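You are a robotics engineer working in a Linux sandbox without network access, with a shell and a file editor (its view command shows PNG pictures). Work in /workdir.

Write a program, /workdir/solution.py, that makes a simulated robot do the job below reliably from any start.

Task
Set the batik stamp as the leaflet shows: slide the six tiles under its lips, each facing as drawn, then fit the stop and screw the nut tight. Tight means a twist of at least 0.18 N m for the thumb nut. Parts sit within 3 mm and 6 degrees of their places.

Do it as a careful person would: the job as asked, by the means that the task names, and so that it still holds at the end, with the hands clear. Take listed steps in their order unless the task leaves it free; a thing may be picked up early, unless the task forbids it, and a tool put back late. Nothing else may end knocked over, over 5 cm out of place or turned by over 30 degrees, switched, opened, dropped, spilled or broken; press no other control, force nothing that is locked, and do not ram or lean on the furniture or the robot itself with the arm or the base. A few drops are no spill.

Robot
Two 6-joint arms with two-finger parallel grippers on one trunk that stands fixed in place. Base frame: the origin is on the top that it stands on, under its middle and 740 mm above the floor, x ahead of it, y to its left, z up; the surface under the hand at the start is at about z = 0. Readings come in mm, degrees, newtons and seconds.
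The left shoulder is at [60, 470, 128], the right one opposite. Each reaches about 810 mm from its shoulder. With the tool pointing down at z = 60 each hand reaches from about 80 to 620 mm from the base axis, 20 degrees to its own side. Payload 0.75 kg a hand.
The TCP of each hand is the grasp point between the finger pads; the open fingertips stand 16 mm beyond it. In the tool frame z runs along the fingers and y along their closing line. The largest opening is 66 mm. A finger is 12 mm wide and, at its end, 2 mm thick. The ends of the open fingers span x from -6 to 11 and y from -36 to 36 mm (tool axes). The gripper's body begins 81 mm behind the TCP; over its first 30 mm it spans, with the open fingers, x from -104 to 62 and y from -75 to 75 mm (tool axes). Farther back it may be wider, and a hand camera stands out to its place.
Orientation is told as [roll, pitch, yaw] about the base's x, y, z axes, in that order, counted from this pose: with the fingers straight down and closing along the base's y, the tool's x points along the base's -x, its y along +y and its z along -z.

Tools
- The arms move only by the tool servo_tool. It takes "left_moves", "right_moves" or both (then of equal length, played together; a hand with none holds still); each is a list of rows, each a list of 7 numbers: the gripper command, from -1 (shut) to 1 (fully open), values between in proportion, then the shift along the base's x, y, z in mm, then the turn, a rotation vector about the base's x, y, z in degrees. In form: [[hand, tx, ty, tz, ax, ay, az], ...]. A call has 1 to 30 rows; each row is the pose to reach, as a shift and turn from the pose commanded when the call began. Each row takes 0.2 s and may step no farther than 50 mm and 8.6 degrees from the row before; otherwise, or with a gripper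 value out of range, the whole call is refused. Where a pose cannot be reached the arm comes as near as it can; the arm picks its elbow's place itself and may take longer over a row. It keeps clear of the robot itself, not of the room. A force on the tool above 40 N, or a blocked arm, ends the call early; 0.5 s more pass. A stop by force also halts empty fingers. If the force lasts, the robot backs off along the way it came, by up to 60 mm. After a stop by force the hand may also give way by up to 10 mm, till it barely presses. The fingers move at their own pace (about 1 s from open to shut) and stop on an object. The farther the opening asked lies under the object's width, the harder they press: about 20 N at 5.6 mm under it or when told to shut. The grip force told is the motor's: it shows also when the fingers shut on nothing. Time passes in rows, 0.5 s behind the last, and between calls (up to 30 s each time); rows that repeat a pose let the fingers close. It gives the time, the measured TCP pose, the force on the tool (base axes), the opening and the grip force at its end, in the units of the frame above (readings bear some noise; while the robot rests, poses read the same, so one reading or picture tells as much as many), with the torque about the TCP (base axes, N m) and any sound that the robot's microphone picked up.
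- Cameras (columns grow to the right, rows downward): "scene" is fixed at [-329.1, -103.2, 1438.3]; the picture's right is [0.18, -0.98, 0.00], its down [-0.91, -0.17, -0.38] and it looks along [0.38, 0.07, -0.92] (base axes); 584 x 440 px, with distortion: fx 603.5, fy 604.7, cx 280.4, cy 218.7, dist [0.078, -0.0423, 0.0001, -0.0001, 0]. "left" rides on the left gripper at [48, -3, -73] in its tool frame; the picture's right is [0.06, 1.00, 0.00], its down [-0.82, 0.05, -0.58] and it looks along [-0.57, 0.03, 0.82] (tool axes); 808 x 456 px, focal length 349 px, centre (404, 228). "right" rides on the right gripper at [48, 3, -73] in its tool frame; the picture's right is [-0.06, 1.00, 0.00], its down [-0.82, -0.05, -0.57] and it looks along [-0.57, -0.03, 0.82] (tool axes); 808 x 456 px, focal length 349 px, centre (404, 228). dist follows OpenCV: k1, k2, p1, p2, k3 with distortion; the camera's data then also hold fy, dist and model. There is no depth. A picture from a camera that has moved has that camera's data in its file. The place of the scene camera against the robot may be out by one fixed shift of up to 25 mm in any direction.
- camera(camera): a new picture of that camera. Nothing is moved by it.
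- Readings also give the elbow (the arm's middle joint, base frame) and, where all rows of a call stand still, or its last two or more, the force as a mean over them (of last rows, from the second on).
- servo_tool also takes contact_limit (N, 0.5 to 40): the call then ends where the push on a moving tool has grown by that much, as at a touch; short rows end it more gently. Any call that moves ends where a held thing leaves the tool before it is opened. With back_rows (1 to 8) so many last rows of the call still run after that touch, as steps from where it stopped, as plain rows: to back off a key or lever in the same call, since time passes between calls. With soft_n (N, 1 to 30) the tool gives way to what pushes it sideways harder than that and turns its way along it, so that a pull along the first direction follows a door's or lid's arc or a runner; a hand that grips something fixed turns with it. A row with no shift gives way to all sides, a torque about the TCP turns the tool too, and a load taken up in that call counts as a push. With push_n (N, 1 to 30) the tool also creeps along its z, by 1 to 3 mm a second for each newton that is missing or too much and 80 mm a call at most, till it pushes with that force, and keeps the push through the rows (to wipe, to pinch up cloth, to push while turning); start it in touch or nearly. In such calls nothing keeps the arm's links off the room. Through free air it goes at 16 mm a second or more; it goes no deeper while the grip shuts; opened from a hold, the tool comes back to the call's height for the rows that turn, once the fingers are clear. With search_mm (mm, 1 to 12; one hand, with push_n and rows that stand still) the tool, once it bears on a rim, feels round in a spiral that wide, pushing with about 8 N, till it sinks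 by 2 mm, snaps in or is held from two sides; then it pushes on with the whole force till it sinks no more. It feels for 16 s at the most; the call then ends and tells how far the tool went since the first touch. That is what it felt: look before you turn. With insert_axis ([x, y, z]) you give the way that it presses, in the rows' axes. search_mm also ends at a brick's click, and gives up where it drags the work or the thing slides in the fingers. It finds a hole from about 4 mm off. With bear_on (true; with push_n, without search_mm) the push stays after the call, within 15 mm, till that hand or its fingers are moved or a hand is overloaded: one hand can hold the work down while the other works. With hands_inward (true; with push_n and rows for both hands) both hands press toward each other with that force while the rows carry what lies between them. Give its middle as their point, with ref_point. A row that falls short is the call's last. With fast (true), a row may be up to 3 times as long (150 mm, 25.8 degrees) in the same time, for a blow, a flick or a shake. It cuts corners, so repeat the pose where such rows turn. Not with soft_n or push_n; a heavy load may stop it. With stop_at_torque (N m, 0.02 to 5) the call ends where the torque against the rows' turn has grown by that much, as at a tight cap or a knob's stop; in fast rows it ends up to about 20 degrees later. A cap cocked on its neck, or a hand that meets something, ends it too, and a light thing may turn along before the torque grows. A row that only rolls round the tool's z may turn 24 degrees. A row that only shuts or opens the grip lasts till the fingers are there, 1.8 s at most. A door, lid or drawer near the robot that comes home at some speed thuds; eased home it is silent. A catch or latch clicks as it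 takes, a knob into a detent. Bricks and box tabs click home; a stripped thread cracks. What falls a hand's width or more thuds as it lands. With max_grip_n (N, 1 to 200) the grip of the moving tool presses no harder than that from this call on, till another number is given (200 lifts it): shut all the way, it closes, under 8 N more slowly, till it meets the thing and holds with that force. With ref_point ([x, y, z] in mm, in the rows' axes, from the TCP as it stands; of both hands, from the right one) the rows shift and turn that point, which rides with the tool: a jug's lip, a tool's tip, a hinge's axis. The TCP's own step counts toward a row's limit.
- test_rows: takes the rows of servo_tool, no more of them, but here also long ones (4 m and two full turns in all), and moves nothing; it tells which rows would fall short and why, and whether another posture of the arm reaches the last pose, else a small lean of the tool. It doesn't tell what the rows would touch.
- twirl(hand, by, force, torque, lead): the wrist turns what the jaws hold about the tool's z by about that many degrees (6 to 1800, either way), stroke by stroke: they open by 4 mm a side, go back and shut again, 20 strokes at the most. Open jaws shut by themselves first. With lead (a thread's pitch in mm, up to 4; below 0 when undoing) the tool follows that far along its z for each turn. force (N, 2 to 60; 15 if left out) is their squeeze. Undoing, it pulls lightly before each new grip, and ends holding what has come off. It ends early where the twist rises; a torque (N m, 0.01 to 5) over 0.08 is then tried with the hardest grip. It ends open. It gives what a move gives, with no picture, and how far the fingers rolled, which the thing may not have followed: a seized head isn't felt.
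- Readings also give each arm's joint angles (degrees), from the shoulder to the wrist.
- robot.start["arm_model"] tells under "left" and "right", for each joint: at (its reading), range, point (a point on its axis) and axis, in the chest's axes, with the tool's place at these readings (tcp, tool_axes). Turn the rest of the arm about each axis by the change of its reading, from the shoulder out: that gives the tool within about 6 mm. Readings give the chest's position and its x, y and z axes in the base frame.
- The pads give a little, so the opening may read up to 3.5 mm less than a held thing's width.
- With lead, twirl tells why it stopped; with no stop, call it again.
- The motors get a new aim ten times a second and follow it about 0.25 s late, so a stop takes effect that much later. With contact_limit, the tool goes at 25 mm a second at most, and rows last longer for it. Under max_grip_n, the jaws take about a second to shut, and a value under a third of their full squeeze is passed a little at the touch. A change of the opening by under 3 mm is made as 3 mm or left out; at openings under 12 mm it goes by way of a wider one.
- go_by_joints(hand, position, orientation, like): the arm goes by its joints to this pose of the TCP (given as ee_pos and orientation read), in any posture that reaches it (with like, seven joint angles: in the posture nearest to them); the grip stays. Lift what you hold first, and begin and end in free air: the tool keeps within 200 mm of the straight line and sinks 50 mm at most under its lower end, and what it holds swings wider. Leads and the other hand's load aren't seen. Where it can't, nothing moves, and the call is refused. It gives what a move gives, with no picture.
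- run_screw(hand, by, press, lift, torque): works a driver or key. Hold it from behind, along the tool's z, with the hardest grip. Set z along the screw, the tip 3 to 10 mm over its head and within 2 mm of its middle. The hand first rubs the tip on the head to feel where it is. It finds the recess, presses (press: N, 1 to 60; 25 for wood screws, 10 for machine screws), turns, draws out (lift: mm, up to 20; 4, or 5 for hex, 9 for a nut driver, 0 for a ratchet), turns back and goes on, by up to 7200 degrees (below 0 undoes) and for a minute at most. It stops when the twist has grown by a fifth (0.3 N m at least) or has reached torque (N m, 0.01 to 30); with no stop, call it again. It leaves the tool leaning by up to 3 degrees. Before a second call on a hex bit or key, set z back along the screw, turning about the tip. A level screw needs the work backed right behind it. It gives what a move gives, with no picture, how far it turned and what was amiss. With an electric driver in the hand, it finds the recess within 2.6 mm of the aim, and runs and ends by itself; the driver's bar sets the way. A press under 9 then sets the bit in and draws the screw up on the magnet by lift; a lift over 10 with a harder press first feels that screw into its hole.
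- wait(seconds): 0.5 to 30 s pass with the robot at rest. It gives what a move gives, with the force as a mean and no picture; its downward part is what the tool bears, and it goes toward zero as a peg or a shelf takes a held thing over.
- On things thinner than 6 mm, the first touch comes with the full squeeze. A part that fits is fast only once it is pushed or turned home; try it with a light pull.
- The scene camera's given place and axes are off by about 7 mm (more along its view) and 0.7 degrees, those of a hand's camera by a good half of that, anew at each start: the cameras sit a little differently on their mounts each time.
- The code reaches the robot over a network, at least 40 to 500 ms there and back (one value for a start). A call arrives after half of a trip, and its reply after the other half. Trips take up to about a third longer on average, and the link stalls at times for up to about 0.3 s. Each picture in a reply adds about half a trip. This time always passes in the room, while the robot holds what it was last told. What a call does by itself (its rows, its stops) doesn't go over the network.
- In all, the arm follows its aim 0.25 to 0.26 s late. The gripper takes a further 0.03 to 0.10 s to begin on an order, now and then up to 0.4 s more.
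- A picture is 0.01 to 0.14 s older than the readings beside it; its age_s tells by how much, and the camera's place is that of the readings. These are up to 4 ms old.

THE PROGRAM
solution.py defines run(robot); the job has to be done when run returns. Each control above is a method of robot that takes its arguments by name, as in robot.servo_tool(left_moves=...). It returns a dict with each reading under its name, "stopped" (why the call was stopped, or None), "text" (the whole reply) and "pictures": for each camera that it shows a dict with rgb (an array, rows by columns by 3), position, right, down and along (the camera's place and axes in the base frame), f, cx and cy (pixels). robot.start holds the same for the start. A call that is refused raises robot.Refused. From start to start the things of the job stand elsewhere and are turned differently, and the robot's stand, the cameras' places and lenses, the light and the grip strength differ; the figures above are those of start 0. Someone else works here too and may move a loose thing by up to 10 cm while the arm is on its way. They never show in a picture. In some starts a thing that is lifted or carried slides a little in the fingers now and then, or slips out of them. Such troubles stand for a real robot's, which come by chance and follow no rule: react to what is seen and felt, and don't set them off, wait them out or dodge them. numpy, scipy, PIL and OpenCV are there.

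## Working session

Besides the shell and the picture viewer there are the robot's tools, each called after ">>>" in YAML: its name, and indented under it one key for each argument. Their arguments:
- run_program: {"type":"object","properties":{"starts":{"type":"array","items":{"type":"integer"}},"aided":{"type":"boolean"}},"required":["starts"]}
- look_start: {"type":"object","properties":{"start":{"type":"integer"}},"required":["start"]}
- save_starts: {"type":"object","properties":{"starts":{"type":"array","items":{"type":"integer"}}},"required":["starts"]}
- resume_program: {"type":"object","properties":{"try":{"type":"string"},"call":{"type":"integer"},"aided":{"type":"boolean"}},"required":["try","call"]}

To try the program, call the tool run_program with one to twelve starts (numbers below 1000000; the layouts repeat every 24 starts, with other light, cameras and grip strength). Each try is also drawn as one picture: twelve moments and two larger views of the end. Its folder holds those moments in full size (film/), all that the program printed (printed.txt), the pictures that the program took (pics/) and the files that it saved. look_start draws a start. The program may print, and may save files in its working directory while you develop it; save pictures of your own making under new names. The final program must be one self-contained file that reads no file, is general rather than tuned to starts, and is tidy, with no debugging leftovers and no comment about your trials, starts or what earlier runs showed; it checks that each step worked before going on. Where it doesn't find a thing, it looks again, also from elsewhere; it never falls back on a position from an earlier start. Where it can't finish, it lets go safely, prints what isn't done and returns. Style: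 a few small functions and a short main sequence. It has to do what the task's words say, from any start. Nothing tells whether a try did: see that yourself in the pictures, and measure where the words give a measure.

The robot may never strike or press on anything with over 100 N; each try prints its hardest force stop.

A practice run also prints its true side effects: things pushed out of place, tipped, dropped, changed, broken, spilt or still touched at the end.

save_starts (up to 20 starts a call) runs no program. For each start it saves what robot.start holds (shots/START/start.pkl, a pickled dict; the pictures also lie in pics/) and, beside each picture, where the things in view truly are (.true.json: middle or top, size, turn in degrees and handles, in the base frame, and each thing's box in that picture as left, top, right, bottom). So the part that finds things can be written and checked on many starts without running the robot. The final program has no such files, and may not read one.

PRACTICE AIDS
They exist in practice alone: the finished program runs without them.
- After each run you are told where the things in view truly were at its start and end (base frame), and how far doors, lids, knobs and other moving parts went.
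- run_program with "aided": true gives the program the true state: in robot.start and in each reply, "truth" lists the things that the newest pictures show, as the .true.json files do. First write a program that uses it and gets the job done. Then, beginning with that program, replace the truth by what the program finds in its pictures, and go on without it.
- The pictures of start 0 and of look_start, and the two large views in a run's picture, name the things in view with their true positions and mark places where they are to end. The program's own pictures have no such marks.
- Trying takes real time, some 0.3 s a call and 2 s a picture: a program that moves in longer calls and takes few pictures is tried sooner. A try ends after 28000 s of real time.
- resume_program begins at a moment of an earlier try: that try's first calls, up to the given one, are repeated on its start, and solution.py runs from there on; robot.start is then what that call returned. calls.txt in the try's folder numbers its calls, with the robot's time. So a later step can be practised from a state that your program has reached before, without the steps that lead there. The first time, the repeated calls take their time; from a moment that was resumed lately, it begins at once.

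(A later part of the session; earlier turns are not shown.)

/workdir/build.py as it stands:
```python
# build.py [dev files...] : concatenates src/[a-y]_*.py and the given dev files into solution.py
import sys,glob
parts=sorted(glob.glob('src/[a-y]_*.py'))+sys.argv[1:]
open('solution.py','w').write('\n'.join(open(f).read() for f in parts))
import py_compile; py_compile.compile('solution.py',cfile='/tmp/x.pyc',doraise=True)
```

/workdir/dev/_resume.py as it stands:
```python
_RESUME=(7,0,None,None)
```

```bash
cd /workdir && cat src/d_arm.py src/e_bench.py src/f_plan.py
```

```text
# ---------------------------------------------------------------- the arms

# By friction a joint moves only once its aim leads it by about this many degrees.
PLAY = np.array([0.2, 0.8, 0.4, 0.2, 0.35, 0.25])
STRIDE = 32    # mm in a row
# The sets of joints for a small correction, those that move most finely first.
JOINT_SETS = sorted((list(joints) for count in range(1, 7) for joints in itertools.combinations(range(6), count)),
                    key=lambda joints: np.array([4, 9, 6, 1.5, 2, 1])[joints].sum())


def between(side, a, b, mm):
    """Joint postures from a to b, close enough to be rows."""
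    poses = [forward(side, q) for q in np.linspace(a, b, 7)]
    steps = np.array([as_step(inv(one) @ two) for one, two in zip(poses, poses[1:])])
    count = 6 * max(norm(steps[:, :3], axis=1).max() / mm, norm(steps[:, 3:], axis=1).max() / 7.8)
    return list(np.linspace(a, b, int(count) + 2)[1:])


class Arm:
    """One arm with its calibration. It learns the lead that each joint's aim needs as it moves."""

    def __init__(self, robot, side, offsets):
        self.robot, self.side, self.offsets = robot, side, offsets
        self.take(robot.start)
        self.aim, self.sag, self.play = self.read, np.zeros(6), PLAY
        self.mount = self.told_mount = inv(self.pose) @ View(robot.start["pictures"][side]).pose
        self.jaw, self.kind, self.held, self.tried = 1.0, None, None, []

    @property
    def q(self):
        return self.read + self.offsets

    @property
    def pose(self):
        return forward(self.side, self.q)

    @property
    def holding(self):
        return bool(self.kind) and abs(self.gap - self.kind.span(inv(self.held)) + 1) < 4

    def take(self, reply):
        pose = shift(*reply[self.side + "_ee_pos"])
        pose[:3, :3] = Rotation.from_euler("xyz", reply[self.side + "_orientation"], degrees=True).as_matrix()
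        self.read, self.reply = inverse(self.side, pose @ DOWN), reply
        self.gap = reply[self.side + "_finger_gap"]

    def picture(self):
        view = View(self.robot.camera(camera=self.side)["pictures"][self.side])
        self.read = inverse(self.side, view.pose @ inv(self.told_mount))
        view.pose = self.pose @ self.mount
        return view

    def send(self, aims, mm=STRIDE):
        """Moves the commanded pose through these joint aims."""
        rows = [row for a, b in zip([self.aim, *aims], aims) for row in between(self.side, a, b, mm)]
        for first in range(0, len(rows), 22):
            start, moves = forward(self.side, self.aim), []
            for aim in rows[first:first + 22]:
                pose = forward(self.side, aim)
                moves.append([self.jaw, *(pose - start)[:3, 3].tolist(), *as_step(pose @ inv(start))[3:].tolist()])
            self.take(self.robot.servo_tool(**{self.side + "_moves": moves}))
            self.aim = aim
            if self.reply["stopped"] or abs(aim - self.sag - self.read).max() > 5:
                self.aim = self.read + self.sag * (not self.reply["stopped"])
                raise Failed(f"the {self.side} arm did not get there ({self.reply['stopped'] or 'it fell short'})")

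    def drive(self, stops, mm=STRIDE, relax=True):
        """Goes through joint postures, leading each joint the way it is to move. Gives the last ways."""
        stops, aims = [self.read] + [q - self.offsets for q in stops], []
        for a, b in zip(stops, stops[1:]):
            way = np.sign(b - a) * (abs(b - a) > 0.02)
            aims += [q + self.sag + way * self.play for q in (a, b)]
        self.send(aims + [aims[-1]] * 2 + [stops[-1] + self.sag] * relax, mm)
        return way

    def move(self, *stops, mm=STRIDE):
        """Drives through free air and learns from how far each joint fell short."""
        small = abs(stops[-1] - [self.q, *stops][-2]) < 2
        way = self.drive(stops, mm)
        short = (stops[-1] - self.q) * np.where(small, 0.8, 1)
        lead = self.sag + way * self.play + short
        self.play = np.clip(self.play + small * way * short / 2, 0.3 * PLAY, 2 * PLAY)
        self.sag = np.clip(lead - way * self.play, -2, 2)
        self.aim = self.aim + self.sag - (lead - way * self.play)

    def relax(self):
        """Stops pressing on whatever the hand touches."""
        self.send([self.read + self.sag])

    def settle(self, goal, tolerance, tries=8):
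        """Brings the tool or what it holds to a pose, within a tolerance in that pose's axes."""
        held = np.eye(4) if self.held is None else self.held

        def miss(q):
            return as_step(inv(goal) @ forward(self.side, q) @ held) / tolerance

        for _ in range(tries):
            now, slope = miss(self.q), slopes(miss, self.q)
            if abs(now).max() < 1:
                break
            for joints in JOINT_SETS:
                step = np.zeros(6)
                step[joints] = np.linalg.lstsq(slope[:, joints], -now, rcond=None)[0]
                if abs(now + slope @ step).max() < 0.65 and abs(step).max() < 3:
                    break
            self.move(self.q + step)
        return abs(miss(self.q)).max() < 1

    def nodded(self, q, rise):
        """The posture in which the shoulder alone has raised the tool from q."""
        out = norm(forward(self.side, q)[:2, 3] - SHOULDER[self.side][:2])
        return q - np.eye(6)[1] * np.degrees(rise / out)

    def set_gap(self, gap):
        self.jaw = float(np.clip(gap / 33 - 1, -1, 1))
        self.send([self.aim])

    def posture(self, pose):
        q = inverse(self.side, pose)
        if not within_limits(q):
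            raise Failed(f"the {self.side} arm can't reach a pose")
        return q

    def aloft(self, waist, out=150):
        """A posture high over everything, with the camera looking outward."""
        return inverse(self.side, flat(*SHOULDER[self.side][:2], waist) @ shift(out, 0, 335) @ DOWN)

    def find_fingers(self, view):
        """Corrects the camera's mount by where it sees the open fingers."""
        guesses = [inv(self.told_mount) @ shift(x, y) for x in (-8, 0, 8) for y in (-6, 0, 6)]
        fit = view.best_fit(FINGERS, guesses, (8, 8, 8, 0.01, 0.01, 0.01))
        if fit.share > 0.45:
            self.mount = inv(fit.pose)
        return fit.share > 0.45

# ---------------------------------------------------------------- what stands on the table

@dataclass(eq=False)
class Part:
    kind: Kind
    pose: np.ndarray
    vague: float = 300          # about the distance from which it was seen
    fallen: np.ndarray = None   # how it lies within that pose, if it has fallen over

    def apart(self, point):
        return norm(self.pose[:2, 3] - point[:2])


class Bench:
    """The arms, the stamp, the leaflet and the loose parts, as far as they are known."""

    def __init__(self, robot):
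        self.robot = robot
        # A Kalman filter's state: each arm's joint offsets, then the stamp's x, y and yaw.
        self.state = np.zeros(15)
        self.doubt = np.diag(np.square([1.2, 1.2, 1.5, 2.5, 2.5, 3] * 2 + [20, 20, 3]))
        self.arms = [Arm(robot, "left", self.state[:6]), Arm(robot, "right", self.state[6:12])]
        self.leaflet, self.parts, self.tiles_set = None, [], 0

    @property
    def stamp(self):
        return flat(*self.state[12:])

    def calibrate(self, arm, fit, stamp=True):
        """Learns from a sighting of the stamp, or of a part that stands somewhere on the table."""
        own = slice(0, 6) if arm.side == "left" else slice(6, 12)

        def miss(state):
            seen = forward(arm.side, arm.read + state[own]) @ arm.mount @ fit.pose
            return as_step(inv(seen) @ (flat(*state[12:]) if stamp else flat(*seen[:2, 3], yaw_of(seen))))

        floor = (0.4, 0.4, 0.5, 0.3, 0.15, 0.1) if stamp else (99, 99, 1.5, 1, 1, 99)
        state = self.state.copy()
        for _ in range(3):
            slope = slopes(miss, state)
            noise = inv(fit.info + 1e-4 * np.eye(6)) + np.diag(np.square(floor)) + 0.01 * slope[:, own] @ slope[:, own].T
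            gain = self.doubt @ slope.T @ inv(slope @ self.doubt @ slope.T + noise)
            state = self.state - gain @ (miss(state) + slope @ (self.state - state))
        self.state[:] = state
        self.doubt = self.doubt - gain @ slope @ self.doubt

    def fixtures(self):
        """The things that stand still, as boxes: pose, half sizes, radius of the upright edges."""
        stamp, row = self.stamp, TILE * self.tiles_set / 2
        boxes = [(stamp @ shift(z=10), (139, 47, 10), 0), (stamp @ shift(z=37), (126, 28, 37), 0),
                 (stamp @ shift(STUD, 0, 77), (3, 3, 10), 3),
                 *((stamp @ shift(x, 0, 33), (27, 39, 33), 0) for x in (-110, 110)),
                 (shift(z=65), (48, 48, 65), 48), (shift(z=90) @ turn("y", -16) @ shift(z=240), (38, 38, 270), 38),
                 (self.leaflet @ LEAFLET_FACE @ shift(y=148), (220, 156, 7), 0),
                 (self.leaflet @ LEAFLET_BACK @ shift(y=135), (220, 142, 10), 0)]
        boxes += [(shift(*shoulder[:2], 85), (100, 100, 85), 100) for shoulder in SHOULDER.values()]
        return boxes + [(stamp @ shift(SEAT + TILE / 2 - row, 0, 82), (row, 15, 14), 0)] * (row > 0)

    def obstacles(self, but=()):
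        """A function that tells how far points are from all that is on the table but some parts."""
        boxes = self.fixtures()
        for part in self.parts:
            radius, height = 0.92 * norm(part.kind.half[:2]), part.kind.half[2]
            middle = apply(part.pose, (0, 0, height))
            boxes += [(shift(*middle), (radius, radius, height), radius)] * (part not in but)
        poses, half, radius = (np.array(column, float) for column in zip(*boxes))
        into = inv(poses)

        def distance(points):
            over = abs(points @ into[:, :3, :3].swapaxes(1, 2) + into[:, None, :3, 3]) - half[:, None]
            side = np.hypot(*np.maximum(over[..., :2] + radius[:, None, None], 0).T).T - radius[:, None]
            return np.hypot(np.maximum(side, 0), np.maximum(over[..., 2], 0)).min(0)

        return distance

    def in_the_clear(self, eye, points):
        """Which points no fixture hides from an eye."""
        return ~hidden(eye, np.array(points), [(pose, np.subtract(half, (r / 2, r / 2, 0))) for pose, half, r in self.fixtures()])

    def blockers(self, view):
        """The row of tiles in the stamp, as a box in a camera's frame."""
        return [(inv(view.pose) @ pose, np.add(half, 1.5)) for pose, half, _ in self.fixtures()[-1:] if self.tiles_set]

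    def notice(self, view):
        """Brings the list of loose parts up to date with a picture."""
        eye = view.pose[:3, 3]
        bare = cv2.erode(((view.value > 110) & (view.sat < 0.2)).astype(np.uint8), np.ones((5, 5), np.uint8))
        for part in list(self.parts):
            middle = apply(part.pose, (0, 0, part.kind.half[2]))
            if view.lookup(bare, view.where(middle)) and self.in_the_clear(eye, [middle])[0]:
                self.parts.remove(part)
        for kind in KINDS:
            for spot, vague in view.blobs(kind):
                if -120 < spot[0] < 620 and abs(spot[1]) < 590 and self.in_the_clear(eye, [spot])[0]:
                    self.add(Part(kind, shift(*spot[:2]), vague))

    def add(self, part):
        """Lists a part, unless one at the same place was seen better."""
        same = [old for old in self.parts if old.apart(part.pose[:, 3]) < 29]
        if all(part.vague <= old.vague for old in same):
            self.parts = [old for old in self.parts if old not in same] + [part]

# ---------------------------------------------------------------- planning

HOVER, SPARE, RELAY = 42, 15, 35    # height before a grasp, spare opening, effort of a regrasp
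TILTS = (0, 10, -10, 20, -20, 32, -32)


@dataclass
class Plan:
    """An arm takes a part by a grasp to a goal: into the stamp, or to a spot for a regrasp."""
    arm: Arm
    grasp: np.ndarray
    goal: np.ndarray
    final: bool
    effort: float


NO_PLAN = Plan(None, None, None, False, np.inf)


def easiest(plans):
    return min([NO_PLAN, *plans], key=lambda plan: plan.effort)


def grasps(kind, yaws, tilts, places=(0,)):
    """Tool poses in a part's frame: at places along its x, turned by yaws, leaning by tilts."""
    pads = shift(0 if kind is NUT else -3, 0, -12)
    return [flat(x * (yaw % 180 == 0), 0, yaw, kind.grip_at + 4 + abs(tilt) / 12)
            @ turn("y", -tilt if yaw >= 180 else tilt) @ DOWN @ pads
            for x in places for yaw in yaws for tilt in tilts]


def opening(kind, grasp):
    return min(66, kind.span(grasp) + SPARE)


def room(arm, q, gap, distance, load=()):
    """How far the arm and points that it carries stay from the obstacles in posture q."""
    elbow, wrist, tool = links(arm.side, q)
    hand = apply(tool, np.vstack([hand_points(round(gap)), *load]))
    clear = distance(np.vstack([np.linspace(elbow[:3, 3], wrist[:3, 3], 8), hand]))
    return min(clear[:8].min() - 45, clear[8:].min(), hand[:, 2].min() + 10)


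def effort(arm, kind, pose, grasp, distance, lift=0):
    """How awkward it is to come down to a part's pose with a grasp; infinite where that can't be done."""
    low = inverse(arm.side, pose @ grasp)
    if not within_limits(low, 6):
        return np.inf
    high = inverse(arm.side, shift(z=HOVER) @ pose @ grasp)
    if not within_limits(high, 4):
        return np.inf
    way = (low + (high - low) * lift / HOVER, (low + high) / 2, high)
    clear = min(room(arm, q, opening(kind, grasp), distance) for q in way)
    tilt = np.degrees(np.arccos(np.clip(-(pose @ grasp)[2, 2], -1, 1)))
    awkward = max(0, 12 - clear) ** 2 / 2 + max(0, 55 - low[2]) + abs(low[5]) / 40 + tilt / 3
    awkward += sum(40 * (abs(q - low).max() < 6) for q in arm.tried)
    return awkward if clear > 2 else np.inf


def ways_to_set(bench, kind, place):
    """The arms and grasps with which a part can be brought to its place in the stamp.

    The fingers close across the channel. The stop and the nut hide the stud, so for them the
    camera has to be on the side where it sees the ends of the rails.
    """
    distance, plans = bench.obstacles(but=bench.parts), []
    across = grasps(kind, (0, 180), TILTS[:5], (HOLE, HOLE / 2) if kind is STOP else (0,))
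    across = grasps(kind, range(0, 360, 30), (0,)) if kind is NUT else across
    for arm, grasp, yaw in itertools.product(bench.arms, across, range(0, 360, kind.alike)):
        goal = place @ turn("z", yaw)
        if kind in TILES or (goal @ grasp)[0, 0] > 0.9:
            path = [goal] + [shift(SEAT - ENTRY + 6) @ goal] * (kind in TILES)
            cost = max(effort(arm, kind, bench.stamp @ at, grasp, distance, 14) for at in path)
            plans.append(Plan(arm, grasp, goal, True, 2 * cost))
    return plans


def ways_to_put(bench, part, arm, grasp, lean):
    """The plans by which an arm with this grasp can put a part on the table, leaning so."""
    distance = bench.obstacles(but=[part])
    goals = [flat(*spot, yaw) @ lean for spot in free_spots(part, [arm], distance)[:24:2] for yaw in range(0, 360, 30)]
    return [Plan(arm, grasp, goal, False, effort(arm, part.kind, goal, grasp, distance) + count / 30)
            for count, goal in enumerate(goals)]


def ways_to_right(bench, part):
    """The arms and grasps with which a fallen part can be tipped most of the way back."""
    tipped = shift(-part.kind.half[2]) @ turn("y", -70) @ shift(part.kind.half[2])
    return [easiest(ways_to_put(bench, part, arm, grasp, tipped))
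            for arm in bench.arms for grasp in grasps(part.kind, (0, 180), (25, 35, 45))]


def free_spots(part, arms, distance):
    """Spots on the table for a regrasp, the roomiest and easiest to reach first."""
    spots = np.mgrid[-40:540:30, -420:421:30, 9:10].reshape(3, -1).T.astype(float)
    clear = np.minimum(distance(spots), distance(spots + (0, 0, 18)))
    reach = np.array([norm(spots[:, :2] - SHOULDER[arm.side][:2], axis=1) for arm in arms]).max(0)
    merit = np.minimum(clear, 85) - 0.5 * np.maximum(reach - 530, 0) - 0.04 * norm(spots - part.pose[:3, 3], axis=1)
    usable = (clear > 34) & (reach < 690)
    return spots[usable][np.argsort(-merit[usable]), :2]


def plan_for(bench, part, settings):
    """The easiest next move that brings a part toward its place."""
    distance = bench.obstacles(but=[part])
    settings = [plan for plan in settings if plan.effort < np.inf]

    def taking(plans, pose):
        return [replace(plan, effort=plan.effort + effort(plan.arm, part.kind, pose, plan.grasp, distance))
                for plan in plans]

    best = easiest(taking(settings, part.pose))
    if best.effort < easiest(settings).effort + RELAY:
        return best
    apart = 180 if part.fallen is not None else 30 if part.kind is NUT else 90
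    loose = grasps(part.kind, range(0, 360, apart), TILTS, (0, HOLE, -HOLE) if part.kind is STOP else (0,))
    any_way = [Plan(arm, grasp, None, False, RELAY) for arm in bench.arms for grasp in loose]
    picks = sorted((plan for plan in taking(any_way, part.pose) if plan.effort < np.inf), key=lambda plan: plan.effort)
    setter = easiest(settings).arm
    if not picks or not setter:
        return best
    onward = [sorted(settings, key=lambda plan: plan.effort)[:10]]
    if all(pick.arm is not setter for pick in picks):
        onward.append([replace(plan, effort=4 * RELAY) for plan in any_way if plan.arm is setter])
    for seconds in onward:
        for count, spot in enumerate(free_spots(part, (picks[0].arm, setter), distance)[:40]):
            for pose in (flat(*spot, yaw) for yaw in range(0, 360 if apart > 30 else 30, 15)):
                second = easiest(taking(seconds, pose)).effort
                if second + picks[0].effort < best.effort:
                    first = easiest(taking(picks[:16], pose))
                    best = easiest([best, replace(first, goal=pose, effort=first.effort + second)])
            if best.effort < picks[0].effort + seconds[0].effort + 10 + 3 * count:
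                return best
    return best


def raised(arm, q, height, out):
    """The posture with the tool at least so high and at most so far out from the shoulder."""
    pose = forward(arm.side, q)
    away = pose[:2, 3] - SHOULDER[arm.side][:2]
    return inverse(arm.side, shift(*away * min(0, out / norm(away) - 1), max(0, height - pose[2, 3])) @ pose)


def route(bench, arm, goal):
    """Postures that lead to a goal posture by a short way with room to spare."""
    distance, gap = bench.obstacles(), max(arm.gap, 33 * (arm.jaw + 1))
    load = [apply(arm.held @ shift(z=arm.kind.half[2]), np.multiply(corner, arm.kind.half))
            for corner in itertools.product((-1, 1), repeat=3) if arm.kind]

    def vias(q):
        options = [raised(arm, q, *how) for how in ((0, 999), (105, 999), (150, 540), (230, 470), (335, 300))]
        return [via for via in options if within_limits(via)] + [np.r_[arm.aloft(q[0], 250)[:5], q[5]]]

    def legs(stops):
        return [q for a, b in zip([arm.q, *stops], stops) for q in between(arm.side, a, b, 22)]

    best, least = None, np.inf
    options = [[up, over, goal] for up, over in itertools.product(vias(arm.q), vias(goal))]
    for stops, path in sorted(((stops, legs(stops)) for stops in options), key=lambda pair: len(pair[1])):
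        cost = len(path)
        for count, q in enumerate(path):
            if cost < least:
                clear = room(arm, q, gap, distance, load)
                cost += max(0, 24 - clear) ** 2 / 40 if clear > 1 else 100 if count < 2 else np.inf
        if cost < least:
            best, least = stops, cost
    if not best:
        raise Failed(f"no free way for the {arm.side} arm")
    return [b for a, b in zip([arm.q, *best], best) if abs(b - a).max() > 0.01] or [goal]
```

```bash
cd /workdir && cat src/g_look.py src/h_job.py; cat dev/trace.py; cat resume.py
```

```text
# ---------------------------------------------------------------- looking

def park(bench, arm):
    home = arm.aloft(-25 if arm.side == "left" else 25)
    if abs(arm.q - home).max() > 8:
        arm.move(*route(bench, arm, home))


def go(bench, arm, q):
    """Takes an arm to a posture, with the other one out of the way."""
    park(bench, bench.arms[arm is bench.arms[0]])
    arm.move(*route(bench, arm, q))


def bearing(arm, point):
    x, y = point[:2] - SHOULDER[arm.side][:2]
    return np.degrees(np.arctan2(y, x))


def swing(arm, out=150, first=-5):
    """Swings an arm over its side of the table and yields a picture at each stop."""
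    for waist in range(first, 135, 33):
        arm.move(arm.aloft(waist if arm.side == "right" else -waist, out))
        yield arm.picture()
    arm.move(arm.aloft(-25 if arm.side == "left" else 25))


def sweep(bench, out=150, first=-5):
    """Looks for loose parts all over the table."""
    for arm in bench.arms:
        park(bench, arm)
    for arm in bench.arms:
        for view in swing(arm, out, first):
            bench.notice(view)


def find_roughly(bench):
    """The stamp's and the leaflet's rough poses, from the scene camera or else from the hands."""
    stamp = leaflet = (None, 0.3)
    scene = [View(bench.robot.camera(camera="scene")["pictures"]["scene"])]
    for views in (scene, *map(swing, bench.arms)):
        for view in views:
            stamp = max(stamp, view.locate(stamp_probes(), view.orange()), key=lambda pair: pair[1])
            leaflet = max(leaflet, view.locate(leaflet_probes(), view.printed()), key=lambda pair: pair[1])
        if stamp[1] > 0.55 and leaflet[1] > 0.5:
            break
    if stamp[0] is None or leaflet[0] is None:
        raise Failed("the stamp or the leaflet was not found")
    return stamp[0], leaflet[0]


def sight_stamp(bench, arm, rough):
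    """Looks at the whole stamp from above, from several places if need be, and gives the best fit."""
    far = norm(rough[:2, 3] - SHOULDER[arm.side][:2])
    for aside, short in ((0, 200), (-10, 300), (10, 130), (20, 250), (-20, 180)):
        arm.move(arm.aloft(bearing(arm, rough[:, 3]) + aside, np.clip(far - short, 150, 310)))
        view = arm.picture()
        seen, _ = view.locate(stamp_probes(), view.orange())
        guesses = [inv(view.pose) @ seen @ flat(x, 0, yaw) for x in (-12, 0, 12) for yaw in (0, 180)]
        fit = view.best_fit(STAMP, guesses, (20, 20, 20, 3, 3, 3), (10, 6, 4, 3, 2, 2))
        if fit.share > 0.76 and fit.matched > 290 and norm((seen - rough)[:2, 3]) < 130:
            return fit
    return None


def survey(bench):
    """Finds the stamp, the leaflet and the parts, and calibrates both arms on the stamp."""
    for arm in bench.arms:
        lifted = raised(arm, arm.q, 335, 400)
        arm.move(*[lifted] * int(within_limits(lifted)), arm.aloft(0))
        if not any(arm.find_fingers(view) for view in swing(arm, first=-5)):
            raise Failed(f"the {arm.side} camera does not show its fingers")
    rough, leaflet = find_roughly(bench)
    known = False
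    for arm in sorted(bench.arms, key=lambda arm: norm(rough[:2, 3] - SHOULDER[arm.side][:2])):
        fit = sight_stamp(bench, arm, rough)
        if fit and not known:
            flipped = (inv(rough) @ arm.pose @ arm.mount @ fit.pose)[0, 0] < 0
            bench.state[12:], known = (*rough[:2, 3], yaw_of(rough) + 180 * flipped), True
        if fit:
            bench.calibrate(arm, fit)
        arm.move(arm.aloft(-25 if arm.side == "left" else 25))
    if not known:
        raise Failed("the stamp was not seen clearly")
    bench.leaflet = shift(*(bench.stamp - rough)[:2, 3]) @ leaflet
    sweep(bench)


def fit_part(view, part, places, blockers):
    """The best fit of a part at one of these poses, and how it has fallen over, if it has."""
    def fitted(fallen, spread):
        guesses = [inv(view.pose) @ place @ (np.eye(4) if fallen is None else fallen) for place in places]
        return view.best_fit(part.kind.shape, guesses, spread, blockers=blockers), fallen

    best = fitted(part.fallen, (10, 10, 6, 0.5, 0.5, 20) if part.fallen is None else (10, 10, 10, 5, 5, 5))
    if best[0].share > 0.68:
        return best
    others = [None, *part.kind.fallen()] if len(places) > 5 else [part.fallen]
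    other = max((fitted(fallen, [15] * 6) for fallen in others), key=lambda pair: pair[0].score)
    return other if other[0].score > 1.3 * best[0].score else best


def measure(bench, arm, part, any_way):
    """Looks at a loose part and gives it as it lies now, or None if it isn't there."""
    view, kind, level = arm.picture(), part.kind, part.pose[2, 3]
    places = [part.pose @ shift(x, y) for x, y in ((0, 0), (4, 4), (4, -4), (-4, 4), (-4, -4))]
    if any_way:
        spots = sorted((spot for spot, _ in view.blobs(kind, level)), key=part.apart)[:1]
        spots = [spot for spot in spots if part.apart(spot) < 70] or [part.pose[:, 3]]
        places = [flat(*spot[:2], yaw, level) for spot in spots for yaw in range(0, 360, 30)]
    fit, fallen = fit_part(view, part, places, bench.blockers(view))
    found = fit.share > 0.5 and fit.matched > 25
    pose = fit.pose if fallen is None else fit.pose @ inv(fallen)
    if found and fallen is None and abs((view.pose @ pose)[2, 3]) < 12 and (view.pose @ pose)[2, 2] > 0.998:
        bench.calibrate(arm, fit, stamp=False)
        view.pose = arm.pose @ arm.mount
    bench.parts = [other for other in bench.parts if other is not part]
    bench.notice(view)
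    if not found:
        bench.parts = [other for other in bench.parts if other.kind is not kind or other.apart(part.pose[:, 3]) > 25]
        return None
    pose = view.pose @ pose
    if pose[2, 2] > 0.998:
        pose = flat(*pose[:2, 3], yaw_of(pose), pose[2, 3])
    part = Part(kind, pose, fallen=fallen)
    bench.add(part)
    return part


def viewpoints(bench, point):
    """Arms and postures from which a hand camera sees a point well, the easiest first."""
    distance, options = bench.obstacles(), []
    for arm, height, yaw, tilt in itertools.product(bench.arms, (115, 170, 240), (0, 45, -45, 90, -90), (0, 18, 36)):
        pose = flat(*point[:2], bearing(arm, point), point[2]) @ turn("y", -tilt) @ flat(0, 0, yaw, height) @ DOWN
        q = inverse(arm.side, pose)
        if within_limits(q, 6) and bench.in_the_clear((pose @ arm.mount)[:3, 3], [point + (0, 0, 8)])[0]:
            cost = height / 10 + abs(yaw) / 10 + tilt / 2 + abs(q - arm.q).max() / 12
            options.append((cost + 3 * max(0, 25 - room(arm, q, 66, distance)), arm, q))
    return [option[1:] for option in sorted(options, key=lambda option: option[0]) if option[0] < 110]


def look_at(bench, part):
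    """Takes a close look where a part is thought to be. Gives it as it lies, or None."""
    for arm, q in viewpoints(bench, part.pose[:3, 3])[:1]:
        arm.jaw = 1.0
        go(bench, arm, q)
        return measure(bench, arm, part, any_way=True)
    bench.parts = [other for other in bench.parts if other is not part]
    return None


def find(bench, kind, near):
    """A loose part of this kind, first one on the stamp. Searches the table again if there is none."""
    for search in (None, (150, -5), (320, 10), (240, -20)):
        if search:
            sweep(bench, *search)
        for _ in range(4):
            parts = [part for part in bench.parts if part.kind is kind]
            seen = parts and look_at(bench, min(parts, key=lambda p: p.apart(near) + p.vague / 2 - 20 * p.pose[2, 3]))
            if seen:
                return seen
    raise Failed(f"no {kind.name} was found")


def look_at_held(arm):
    """A picture, from which the pose of the part in the fingers is measured again."""
    view, pads = arm.picture(), shift(3, 0, 10)
    slides = [shift(x, 0, z) for x, z in ((0, 0), (4, 0), (-4, 0), (0, 5))]
    slides += [pads @ turn("y", pivot) @ inv(pads) for pivot in (-24, -12, 12, 24) if arm.kind is not NUT]
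    guesses = [inv(arm.mount) @ slide @ arm.held for slide in slides]
    fit = view.best_fit(arm.kind.shape, guesses, (4, 3, 3, 2, 8, 3), anchored=True)
    if fit.share < 0.4 or not arm.holding:
        raise Failed(f"the {arm.kind.name} is not in the fingers as it was")
    arm.held = arm.mount @ fit.pose
    return view


def stamp_in(bench, arm, view):
    """The stamp's pose as this arm sees it from close by, past the part that it holds."""
    half = arm.kind.half
    blockers = bench.blockers(view) + [(inv(arm.mount) @ arm.held @ shift(z=half[2]), np.add(half, 1.5))]
    guesses = [inv(view.pose) @ bench.stamp @ shift(x, y) for x in (0, 6, -6) for y in (0, 5, -5)]
    fit = view.best_fit(MOUTH, guesses, (4, 4, 2, 0.4, 0.4, 1), blockers=blockers, anchored=True)
    if fit.share < 0.5 or fit.matched < 20:
        raise Failed("the stamp was not seen from close by")
    bench.calibrate(arm, fit)
    return arm.pose @ arm.mount @ fit.pose

# ---------------------------------------------------------------- the job

ROUGH, FINE = np.array([2.5, 2.5, 2.5, 2, 2, 2.5]), np.array([1.5, 1.5, 1, 2, 2, 2.5])


def lift(arm, height=HOVER):
    arm.move(arm.posture(shift(z=height) @ arm.pose), mm=20)


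def let_go(arm):
    """Opens the fingers without dragging the part, and rises."""
    arm.relax()
    arm.set_gap(opening(arm.kind, inv(arm.held)))
    arm.kind = arm.held = None
    lift(arm)


def pick_up(bench, part, plan):
    """Takes a loose part. Tells whether it is in the hand."""
    arm, kind = plan.arm, part.kind
    arm.jaw = opening(kind, plan.grasp) / 33 - 1
    go(bench, arm, arm.posture(shift(z=HOVER) @ part.pose @ plan.grasp))
    seen = measure(bench, arm, part, any_way=False)
    if not seen or part.apart(seen.pose[:, 3]) > 15:
        return False
    target = seen.pose @ plan.grasp
    possible = effort(arm, kind, seen.pose, plan.grasp, bench.obstacles(but=[seen])) < np.inf
    arm.tried.append(inverse(arm.side, target))
    if not possible or not arm.settle(shift(z=2 * kind.half[2] - kind.grip_at + 8) @ target, ROUGH):
        return False
    arm.move(arm.posture(target), mm=12)
    arm.settle(target, FINE, tries=3)
    arm.set_gap(0)
    arm.kind, arm.held = kind, inv(arm.pose) @ seen.pose
    if not arm.holding:
        let_go(arm)
        return False
    bench.parts.remove(seen)
    arm.tried.pop()
    lift(arm)
    return True


def put_down(bench, arm, pose):
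    """Puts the held part on the table."""
    go(bench, arm, arm.posture(shift(z=HOVER) @ pose @ inv(arm.held)))
    arm.settle(shift(z=10) @ pose, ROUGH)
    arm.drive([arm.posture(shift(z=-4) @ pose @ inv(arm.held))], mm=6, relax=False)
    bench.add(Part(arm.kind, shift(*pose[:2, 3])))
    let_go(arm)


def fetch(bench, kind, place):
    """Brings a part of this kind into a hand that can set it, by way of regrasps if need be."""
    settings = ways_to_set(bench, kind, place)
    if easiest(settings) is NO_PLAN:
        raise Failed(f"no arm can bring the {kind.name} to its place")
    near = SHOULDER[easiest(settings).arm.side]
    for _ in range(10):
        part = find(bench, kind, near)
        plan = plan_for(bench, part, settings if part.fallen is None else ways_to_right(bench, part))
        if plan is NO_PLAN:
            raise Failed(f"the {kind.name} can't be grasped")
        if pick_up(bench, part, plan):
            if plan.final:
                return plan
            put_down(bench, plan.arm, plan.goal)
            near = plan.goal[:, 3]
    raise Failed(f"the {kind.name} could not be picked up")


def hover_over(bench, arm, goal, rise, tolerance):
    """Holds the part where a nod of the shoulder brings it to a goal in the stamp. Gives the stamp's pose."""
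    for _ in range(5):
        stamp = stamp_in(bench, arm, look_at_held(arm))
        above = forward(arm.side, arm.nodded(arm.posture(stamp @ goal @ inv(arm.held)), rise)) @ arm.held
        if (abs(as_step(inv(above) @ arm.pose @ arm.held)) < 1.3 * np.array(tolerance)).all():
            break
        arm.settle(above, tolerance)
    return stamp


def held_in(stamp, arm):
    return as_step(inv(stamp) @ arm.pose @ arm.held)


def press_down(arm, depth):
    arm.drive([arm.nodded(arm.q, -depth)], mm=5, relax=False)


def lower_into(bench, arm, goal, rise, tolerance, shifts):
    """Lowers the held part to a snug place in the stamp, lifting and aiming again where it catches."""
    for x, y in shifts:
        aim = shift(x, y) @ goal
        arm.move(arm.nodded(arm.posture(bench.stamp @ aim @ inv(arm.held)), rise), mm=10)
        stamp = hover_over(bench, arm, aim, rise, tolerance)
        press_down(arm, held_in(stamp, arm)[2] - goal[2, 3] + 4)
        stamp = stamp_in(bench, arm, look_at_held(arm))
        if held_in(stamp, arm)[2] < goal[2, 3] + 1.2:
            return stamp
    raise Failed(f"the {arm.kind.name} does not go in")


def bring(bench, kind, place, above):
    """Fetches a part and holds it so far above its place. Gives the arm and the part's goal."""
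    plan = fetch(bench, kind, place)
    arm = plan.arm
    go(bench, arm, arm.posture(bench.stamp @ shift(z=7) @ above @ plan.goal @ inv(arm.held)))
    stamp = stamp_in(bench, arm, look_at_held(arm))
    arm.settle(stamp @ above @ plan.goal, (2, 2, 3, 2, 2, 2))
    return arm, plan.goal


def slide_in(bench, arm, stamp):
    """Slides the seated tile under the lips. The last one pushes the whole row against the end wall."""
    for extra in (0, 4, 10, 18):
        push(arm, stamp, SEAT - extra - 6 * (bench.tiles_set == len(DESIGN) - 1))
        stamp = stamp_in(bench, arm, look_at_held(arm))
        if held_in(stamp, arm)[0] < SEAT + 1.3:
            return
    push(arm, stamp, ENTRY)
    raise Failed(f"the {arm.kind.name} does not slide in")


def push(arm, stamp, x):
    """Moves the held tile along the channel to x, bearing lightly on the floor."""
    ways = (0, x - held_in(stamp, arm)[0])
    arm.drive([arm.posture(stamp @ shift(way, 0, -4) @ inv(stamp) @ arm.pose) for way in ways], mm=6, relax=False)


def set_tile(bench, kind, yaw):
    arm, goal = bring(bench, kind, flat(ENTRY, 0, yaw, FLOOR), shift(z=31))
    stamp = lower_into(bench, arm, goal, 9, (1.2, 0.3, 2, 1.2, 2, 0.8), AROUND[:5])
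    slide_in(bench, arm, stamp)
    bench.tiles_set += 1
    let_go(arm)


AROUND = [(0, 0), (1, 0), (-1, 0), (0, 0.8), (0, -0.8), (2, 0), (-2, 0), (0, 0)]


def fit_stop(bench):
    arm, goal = bring(bench, STOP, flat(STUD - HOLE, 0, 0, FLOOR), shift(-22, 0, 38))
    stamp = stamp_in(bench, arm, look_at_held(arm))
    for height in (35, 25):
        arm.settle(stamp @ shift(3, 0, height) @ goal, (1.5, 1.5, 2, 2, 2, 2))
    stamp = lower_into(bench, arm, shift(z=15) @ goal, 9, (0.5, 0.4, 1.5, 1.2, 1.5, 0.8), AROUND)
    arm.drive([arm.posture(stamp @ shift(z=-4) @ goal @ inv(arm.held))], mm=6, relax=False)
    stamp = stamp_in(bench, arm, look_at_held(arm))
    let_go(arm)
    arm.picture()


def screw_nut(bench):
    arm, goal = bring(bench, NUT, flat(STUD, 0, 0, STUD_TOP - 1), shift(-16, 0, 20))
    stamp = stamp_in(bench, arm, look_at_held(arm))
    stamp = hover_over(bench, arm, goal, 5, (0.4, 0.4, 1.5, 1.2, 1.2, 5))
    press_down(arm, held_in(stamp, arm)[2] - goal[2, 3] + 3)
    stamp = stamp_in(bench, arm, look_at_held(arm))
    for _ in range(4):
        arm.take(bench.robot.twirl(hand=arm.side, by=720, force=20, torque=0.25, lead=1.0))
        print(arm.reply["text"])
        arm.picture()


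def recover(bench):
    """Frees the hands after a mishap, and looks where the part has got to."""
    for arm in bench.arms:
        arm.relax()
        if arm.kind:
            kind, last, holding = arm.kind, arm.pose @ arm.held, arm.holding
            if holding:
                lift(arm)
                plan = easiest(ways_to_put(bench, Part(kind, last), arm, inv(arm.held), np.eye(4)))
                if plan is NO_PLAN:
                    raise Failed(f"there is no spot for the {kind.name}")
                put_down(bench, arm, plan.goal)
            else:
                arm.kind = arm.held = None
                lift(arm)
                look_for_dropped(bench, kind, last[:3, 3])


def look_for_dropped(bench, kind, point):
    """Looks under the point where a part left the hand: on and beside the stamp, if that is near."""
    x, y, _ = apply(inv(bench.stamp), point)
    places = [shift(*point[:2])]
    if abs(x) < 190 and abs(y) < 90:
        x = np.clip(x, -110, 110)
        places = [bench.stamp @ shift(x, *yz) for yz in ((0, FLOOR), (65, 0), (-65, 0))] + places
    for place in places:
        seen = look_at(bench, Part(kind, place))
        if seen:
            return
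    sweep(bench)


def attempt(bench, step, *details):
    """Does a step of the job, trying again after a mishap."""
    for count in range(8):
        try:
            if count:
                recover(bench)
            return step(bench, *details)
        except Failed as why:
            print(f"{step.__name__}: {why}")
    raise Failed(f"{step.__name__} did not work")


def run(robot):
    bench = Bench(robot)
    steps = [(survey,), *((set_tile, kind, yaw) for kind, yaw in DESIGN), (fit_stop,), (screw_nut,)]
    try:
        for step in steps:
            attempt(bench, *step)
    except Failed as why:
        print(why)

# ---- development hooks
import pickle as _pk, base64 as _b64
np.set_printoptions(precision=1,suppress=True,linewidth=200,floatmode='fixed')
_log=open('trace.txt','w'); _depth=[0]; _clock=[0.0]; _pics=[0]; _calls=[0]; _G=globals()
_RESUME=_G.get('_RESUME')
def _p(*a): print(f'{_calls[0]:3d} {_clock[0]:5.0f}',' '*_depth[0],*a,file=_log,flush=True)
def _f(x):
    if isinstance(x,np.ndarray): return str(as_step(x)) if x.shape==(4,4) else str(x)
    if isinstance(x,Arm): return x.side
    if isinstance(x,Kind): return x.name
    if isinstance(x,Part): return f'<{x.kind.name} {x.pose[:3,3]} {yaw_of(x.pose):.0f}'+(f' lean{np.degrees(np.arccos(x.pose[2,2])):.0f}' if x.pose[2,2]<.999 else '')+('>' if x.fallen is None else f' FALLEN{np.degrees(np.arccos(x.fallen[2,2])):.0f}>')
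    if isinstance(x,Plan): return f'<{x.arm and x.arm.side} g{_f(x.grasp)} to {_f(x.goal)} {x.final} {x.effort:.0f}>'
    if isinstance(x,Fit): return f'<fit {x.matched} {x.share:.2f}>'
    if isinstance(x,(Bench,View)) or callable(x): return ''
    if isinstance(x,float): return f'{x:.1f}'
    return str(x)[:60]
def _wrap(owner,name,before=True,after=None):
    get=owner.get if isinstance(owner,dict) else lambda n: getattr(owner,n,None)
    fn=get(name)
    if fn is None: return
    @functools.wraps(fn)
    def w(*a,**k):
        if before: _p(name,*map(_f,a))
        _depth[0]+=1
        try: r=fn(*a,**k)
        except Exception as e:
            _depth[0]-=1
            if not getattr(e,'_told',0): _p(name,'RAISED',repr(e)); e._told=1
            raise
        _depth[0]-=1
        if after: _p('=',name,after(r,*a))
        return r
    if isinstance(owner,dict): owner[name]=w
    else: setattr(owner,name,w)
class _Proxy:
    def __init__(s,r): s.r=r; s.Refused=r.Refused; s.start=dict(r.start); _RESUME and s.start.update(pictures={h:r.camera(camera=h)['pictures'][h] for h in SHOULDER})
    def __getattr__(s,n):
        def call(**k):
            _calls[0]+=1
            try: out=getattr(s.r,n)(**k)
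            except Exception as e: _p('REFUSED',n,e); raise
            _clock[0]=out.get('clock',_clock[0])
            if n=='camera':
                _pics[0]+=1; pic=out['pictures'][k['camera']]
                cv2.imwrite(f'c{_calls[0]:03d}.png',pic['rgb'][...,::-1]); _shots[_calls[0]]={a:b for a,b in pic.items() if a!='rgb'}
                if 'truth' in out: _shots[_calls[0]]['truth']=out['truth']
                _pk.dump(_shots,open('shots.pkl','wb'))
            else:
                t=[l for l in out['text'].split('\n') if not l.split(':')[0].startswith(('left_','right_','chest','clock'))]
                if n!='servo_tool' or out['stopped'] or len(k)>1 or any('sound' in l or 'hear' in l for l in t): _p('TEXT',n,{a:b for a,b in k.items() if 'moves' not in a},' | '.join(t)[:700])
            return out
        return call
_shots={}
_best=View.best_fit; _fits=[]
def best_fit(self,shape,guesses,spread,*a,**k):
    f=_best(self,shape,guesses,spread,*a,**k); name=[n for n,s in [('stamp',STAMP),('mouth',MOUTH),('fingers',FINGERS)]+[(x.name,x.shape) for x in KINDS] if s is shape]
    _p('fit',*name,_f(f),as_step(inv(guesses[0])@f.pose)); _fits.append((_calls[0],name[0] if name else '',f.pose,k.get('blockers',()),self.pose))
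    _pk.dump(_fits,open('fits.pkl','wb')); return f
View.best_fit=best_fit
_move=Arm.move
def move(self,*stops,**k):
    d=stops[-1]-[self.q,*stops][-2]; _move(self,*stops,**k)
    with np.printoptions(precision=2): _p('move',len(stops),d,'short',stops[-1]-self.q,'play',self.play)
Arm.move=move
_F=lambda arm: f"F{np.array(arm.reply[arm.side+'_force'])} gap {arm.gap}"
_wrap(Arm,'settle',False,lambda r,s,g,*a:f'{r} {as_step(inv(g)@s.pose@(np.eye(4) if s.held is None else s.held))}')
_wrap(Arm,'set_gap',False,lambda r,s,*a:_F(s))
for _n in 'set_tile fit_stop screw_nut put_down let_go sweep hover_over lower_into recover slide_in tighten look_for_dropped'.split(): _wrap(_G,_n)
_wrap(_G,'survey',True,lambda r,b:f'{b.state} '+' '.join(map(_f,b.parts)))
for _n in 'find plan_for pick_up measure'.split(): _wrap(_G,_n,False,lambda r,*a:_f(r))
_wrap(_G,'press_down',False,lambda r,arm,d:f'{d:.1f} {_F(arm)}')
_wrap(_G,'held_in',False,lambda r,s,arm:f'{r} {_F(arm)}')
_wrap(_G,'look_at_held',False,lambda r,arm:_f(turn("y",180)@arm.held))
_wrap(_G,'stamp_in',False,lambda r,b,arm,v:f'held at {as_step(inv(r)@arm.pose@arm.held)}' if arm.kind else '')
# checkpoints: the bench is saved before each step; a resumed run restores it and skips the steps before
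_ki=lambda k: KINDS.index(k) if k else None
def _save(b,index):
    d={k:v for k,v in vars(b).items() if k not in('robot','arms','parts')}
    d['parts']=[(_ki(p.kind),p.pose,p.vague) for p in b.parts]
    arms=[{k:(_ki(v) if k=='kind' else v) for k,v in vars(a).items() if k not in('robot','offsets','reply')} for a in b.arms]
    _pk.dump((index,_calls[0],d,arms),open(f'ckpt{index}.pkl','wb'))
def _restore(b,r):
    index,calls,d,arms=r; b.state[:]=d.pop('state'); b.parts=[Part(KINDS[k],p,v) for k,p,v in d.pop('parts')]; vars(b).update(d); _calls[0]+=calls
    for a,s in zip(b.arms,arms): vars(a).update(s); a.kind=None if a.kind is None else KINDS[a.kind]
_stepno=[0]
def _step(name):
    fn=_G[name]
    @functools.wraps(fn)
    def w(b,*a):
        index={'survey':0,'set_tile':1+(b.tiles_set if not _RESUME or _stepno[0]>=_RESUME[0] else _stepno[0]-1),'fit_stop':7,'screw_nut':8}[name]
        if _RESUME and _stepno[0]<_RESUME[0]:
            _stepno[0]+=1
            if _stepno[0]==_RESUME[0] and _RESUME[2]: _restore(b,_RESUME)
            elif index==0 and not _RESUME[2]: b.tiles_set=6; fn(b,*a)
            return
        if index not in _saved: _saved.add(index); _save(b,index); _p('CKPT',index)
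        return fn(b,*a)
    _G[name]=w
_saved=set()
for _n in 'survey set_tile fit_stop screw_nut'.split(): _step(_n)
_run=run
def run(robot): _run(_Proxy(robot))
# resume.py RUN STEP [more dev files]: builds a dev solution that goes on at that checkpoint; prints the call to resume from
import sys,pickle,base64,subprocess
r=pickle.load(open(f'runs/{sys.argv[1]}/ckpt{sys.argv[2]}.pkl','rb'))
open('dev/_resume.py','w').write(f"import pickle,base64\n_RESUME=pickle.loads(base64.b64decode({base64.b64encode(pickle.dumps(r))!r}))\n")
subprocess.run(['python','build.py','dev/_resume.py',*sys.argv[3:],'dev/trace.py']); print('resume at call',r[1])
```

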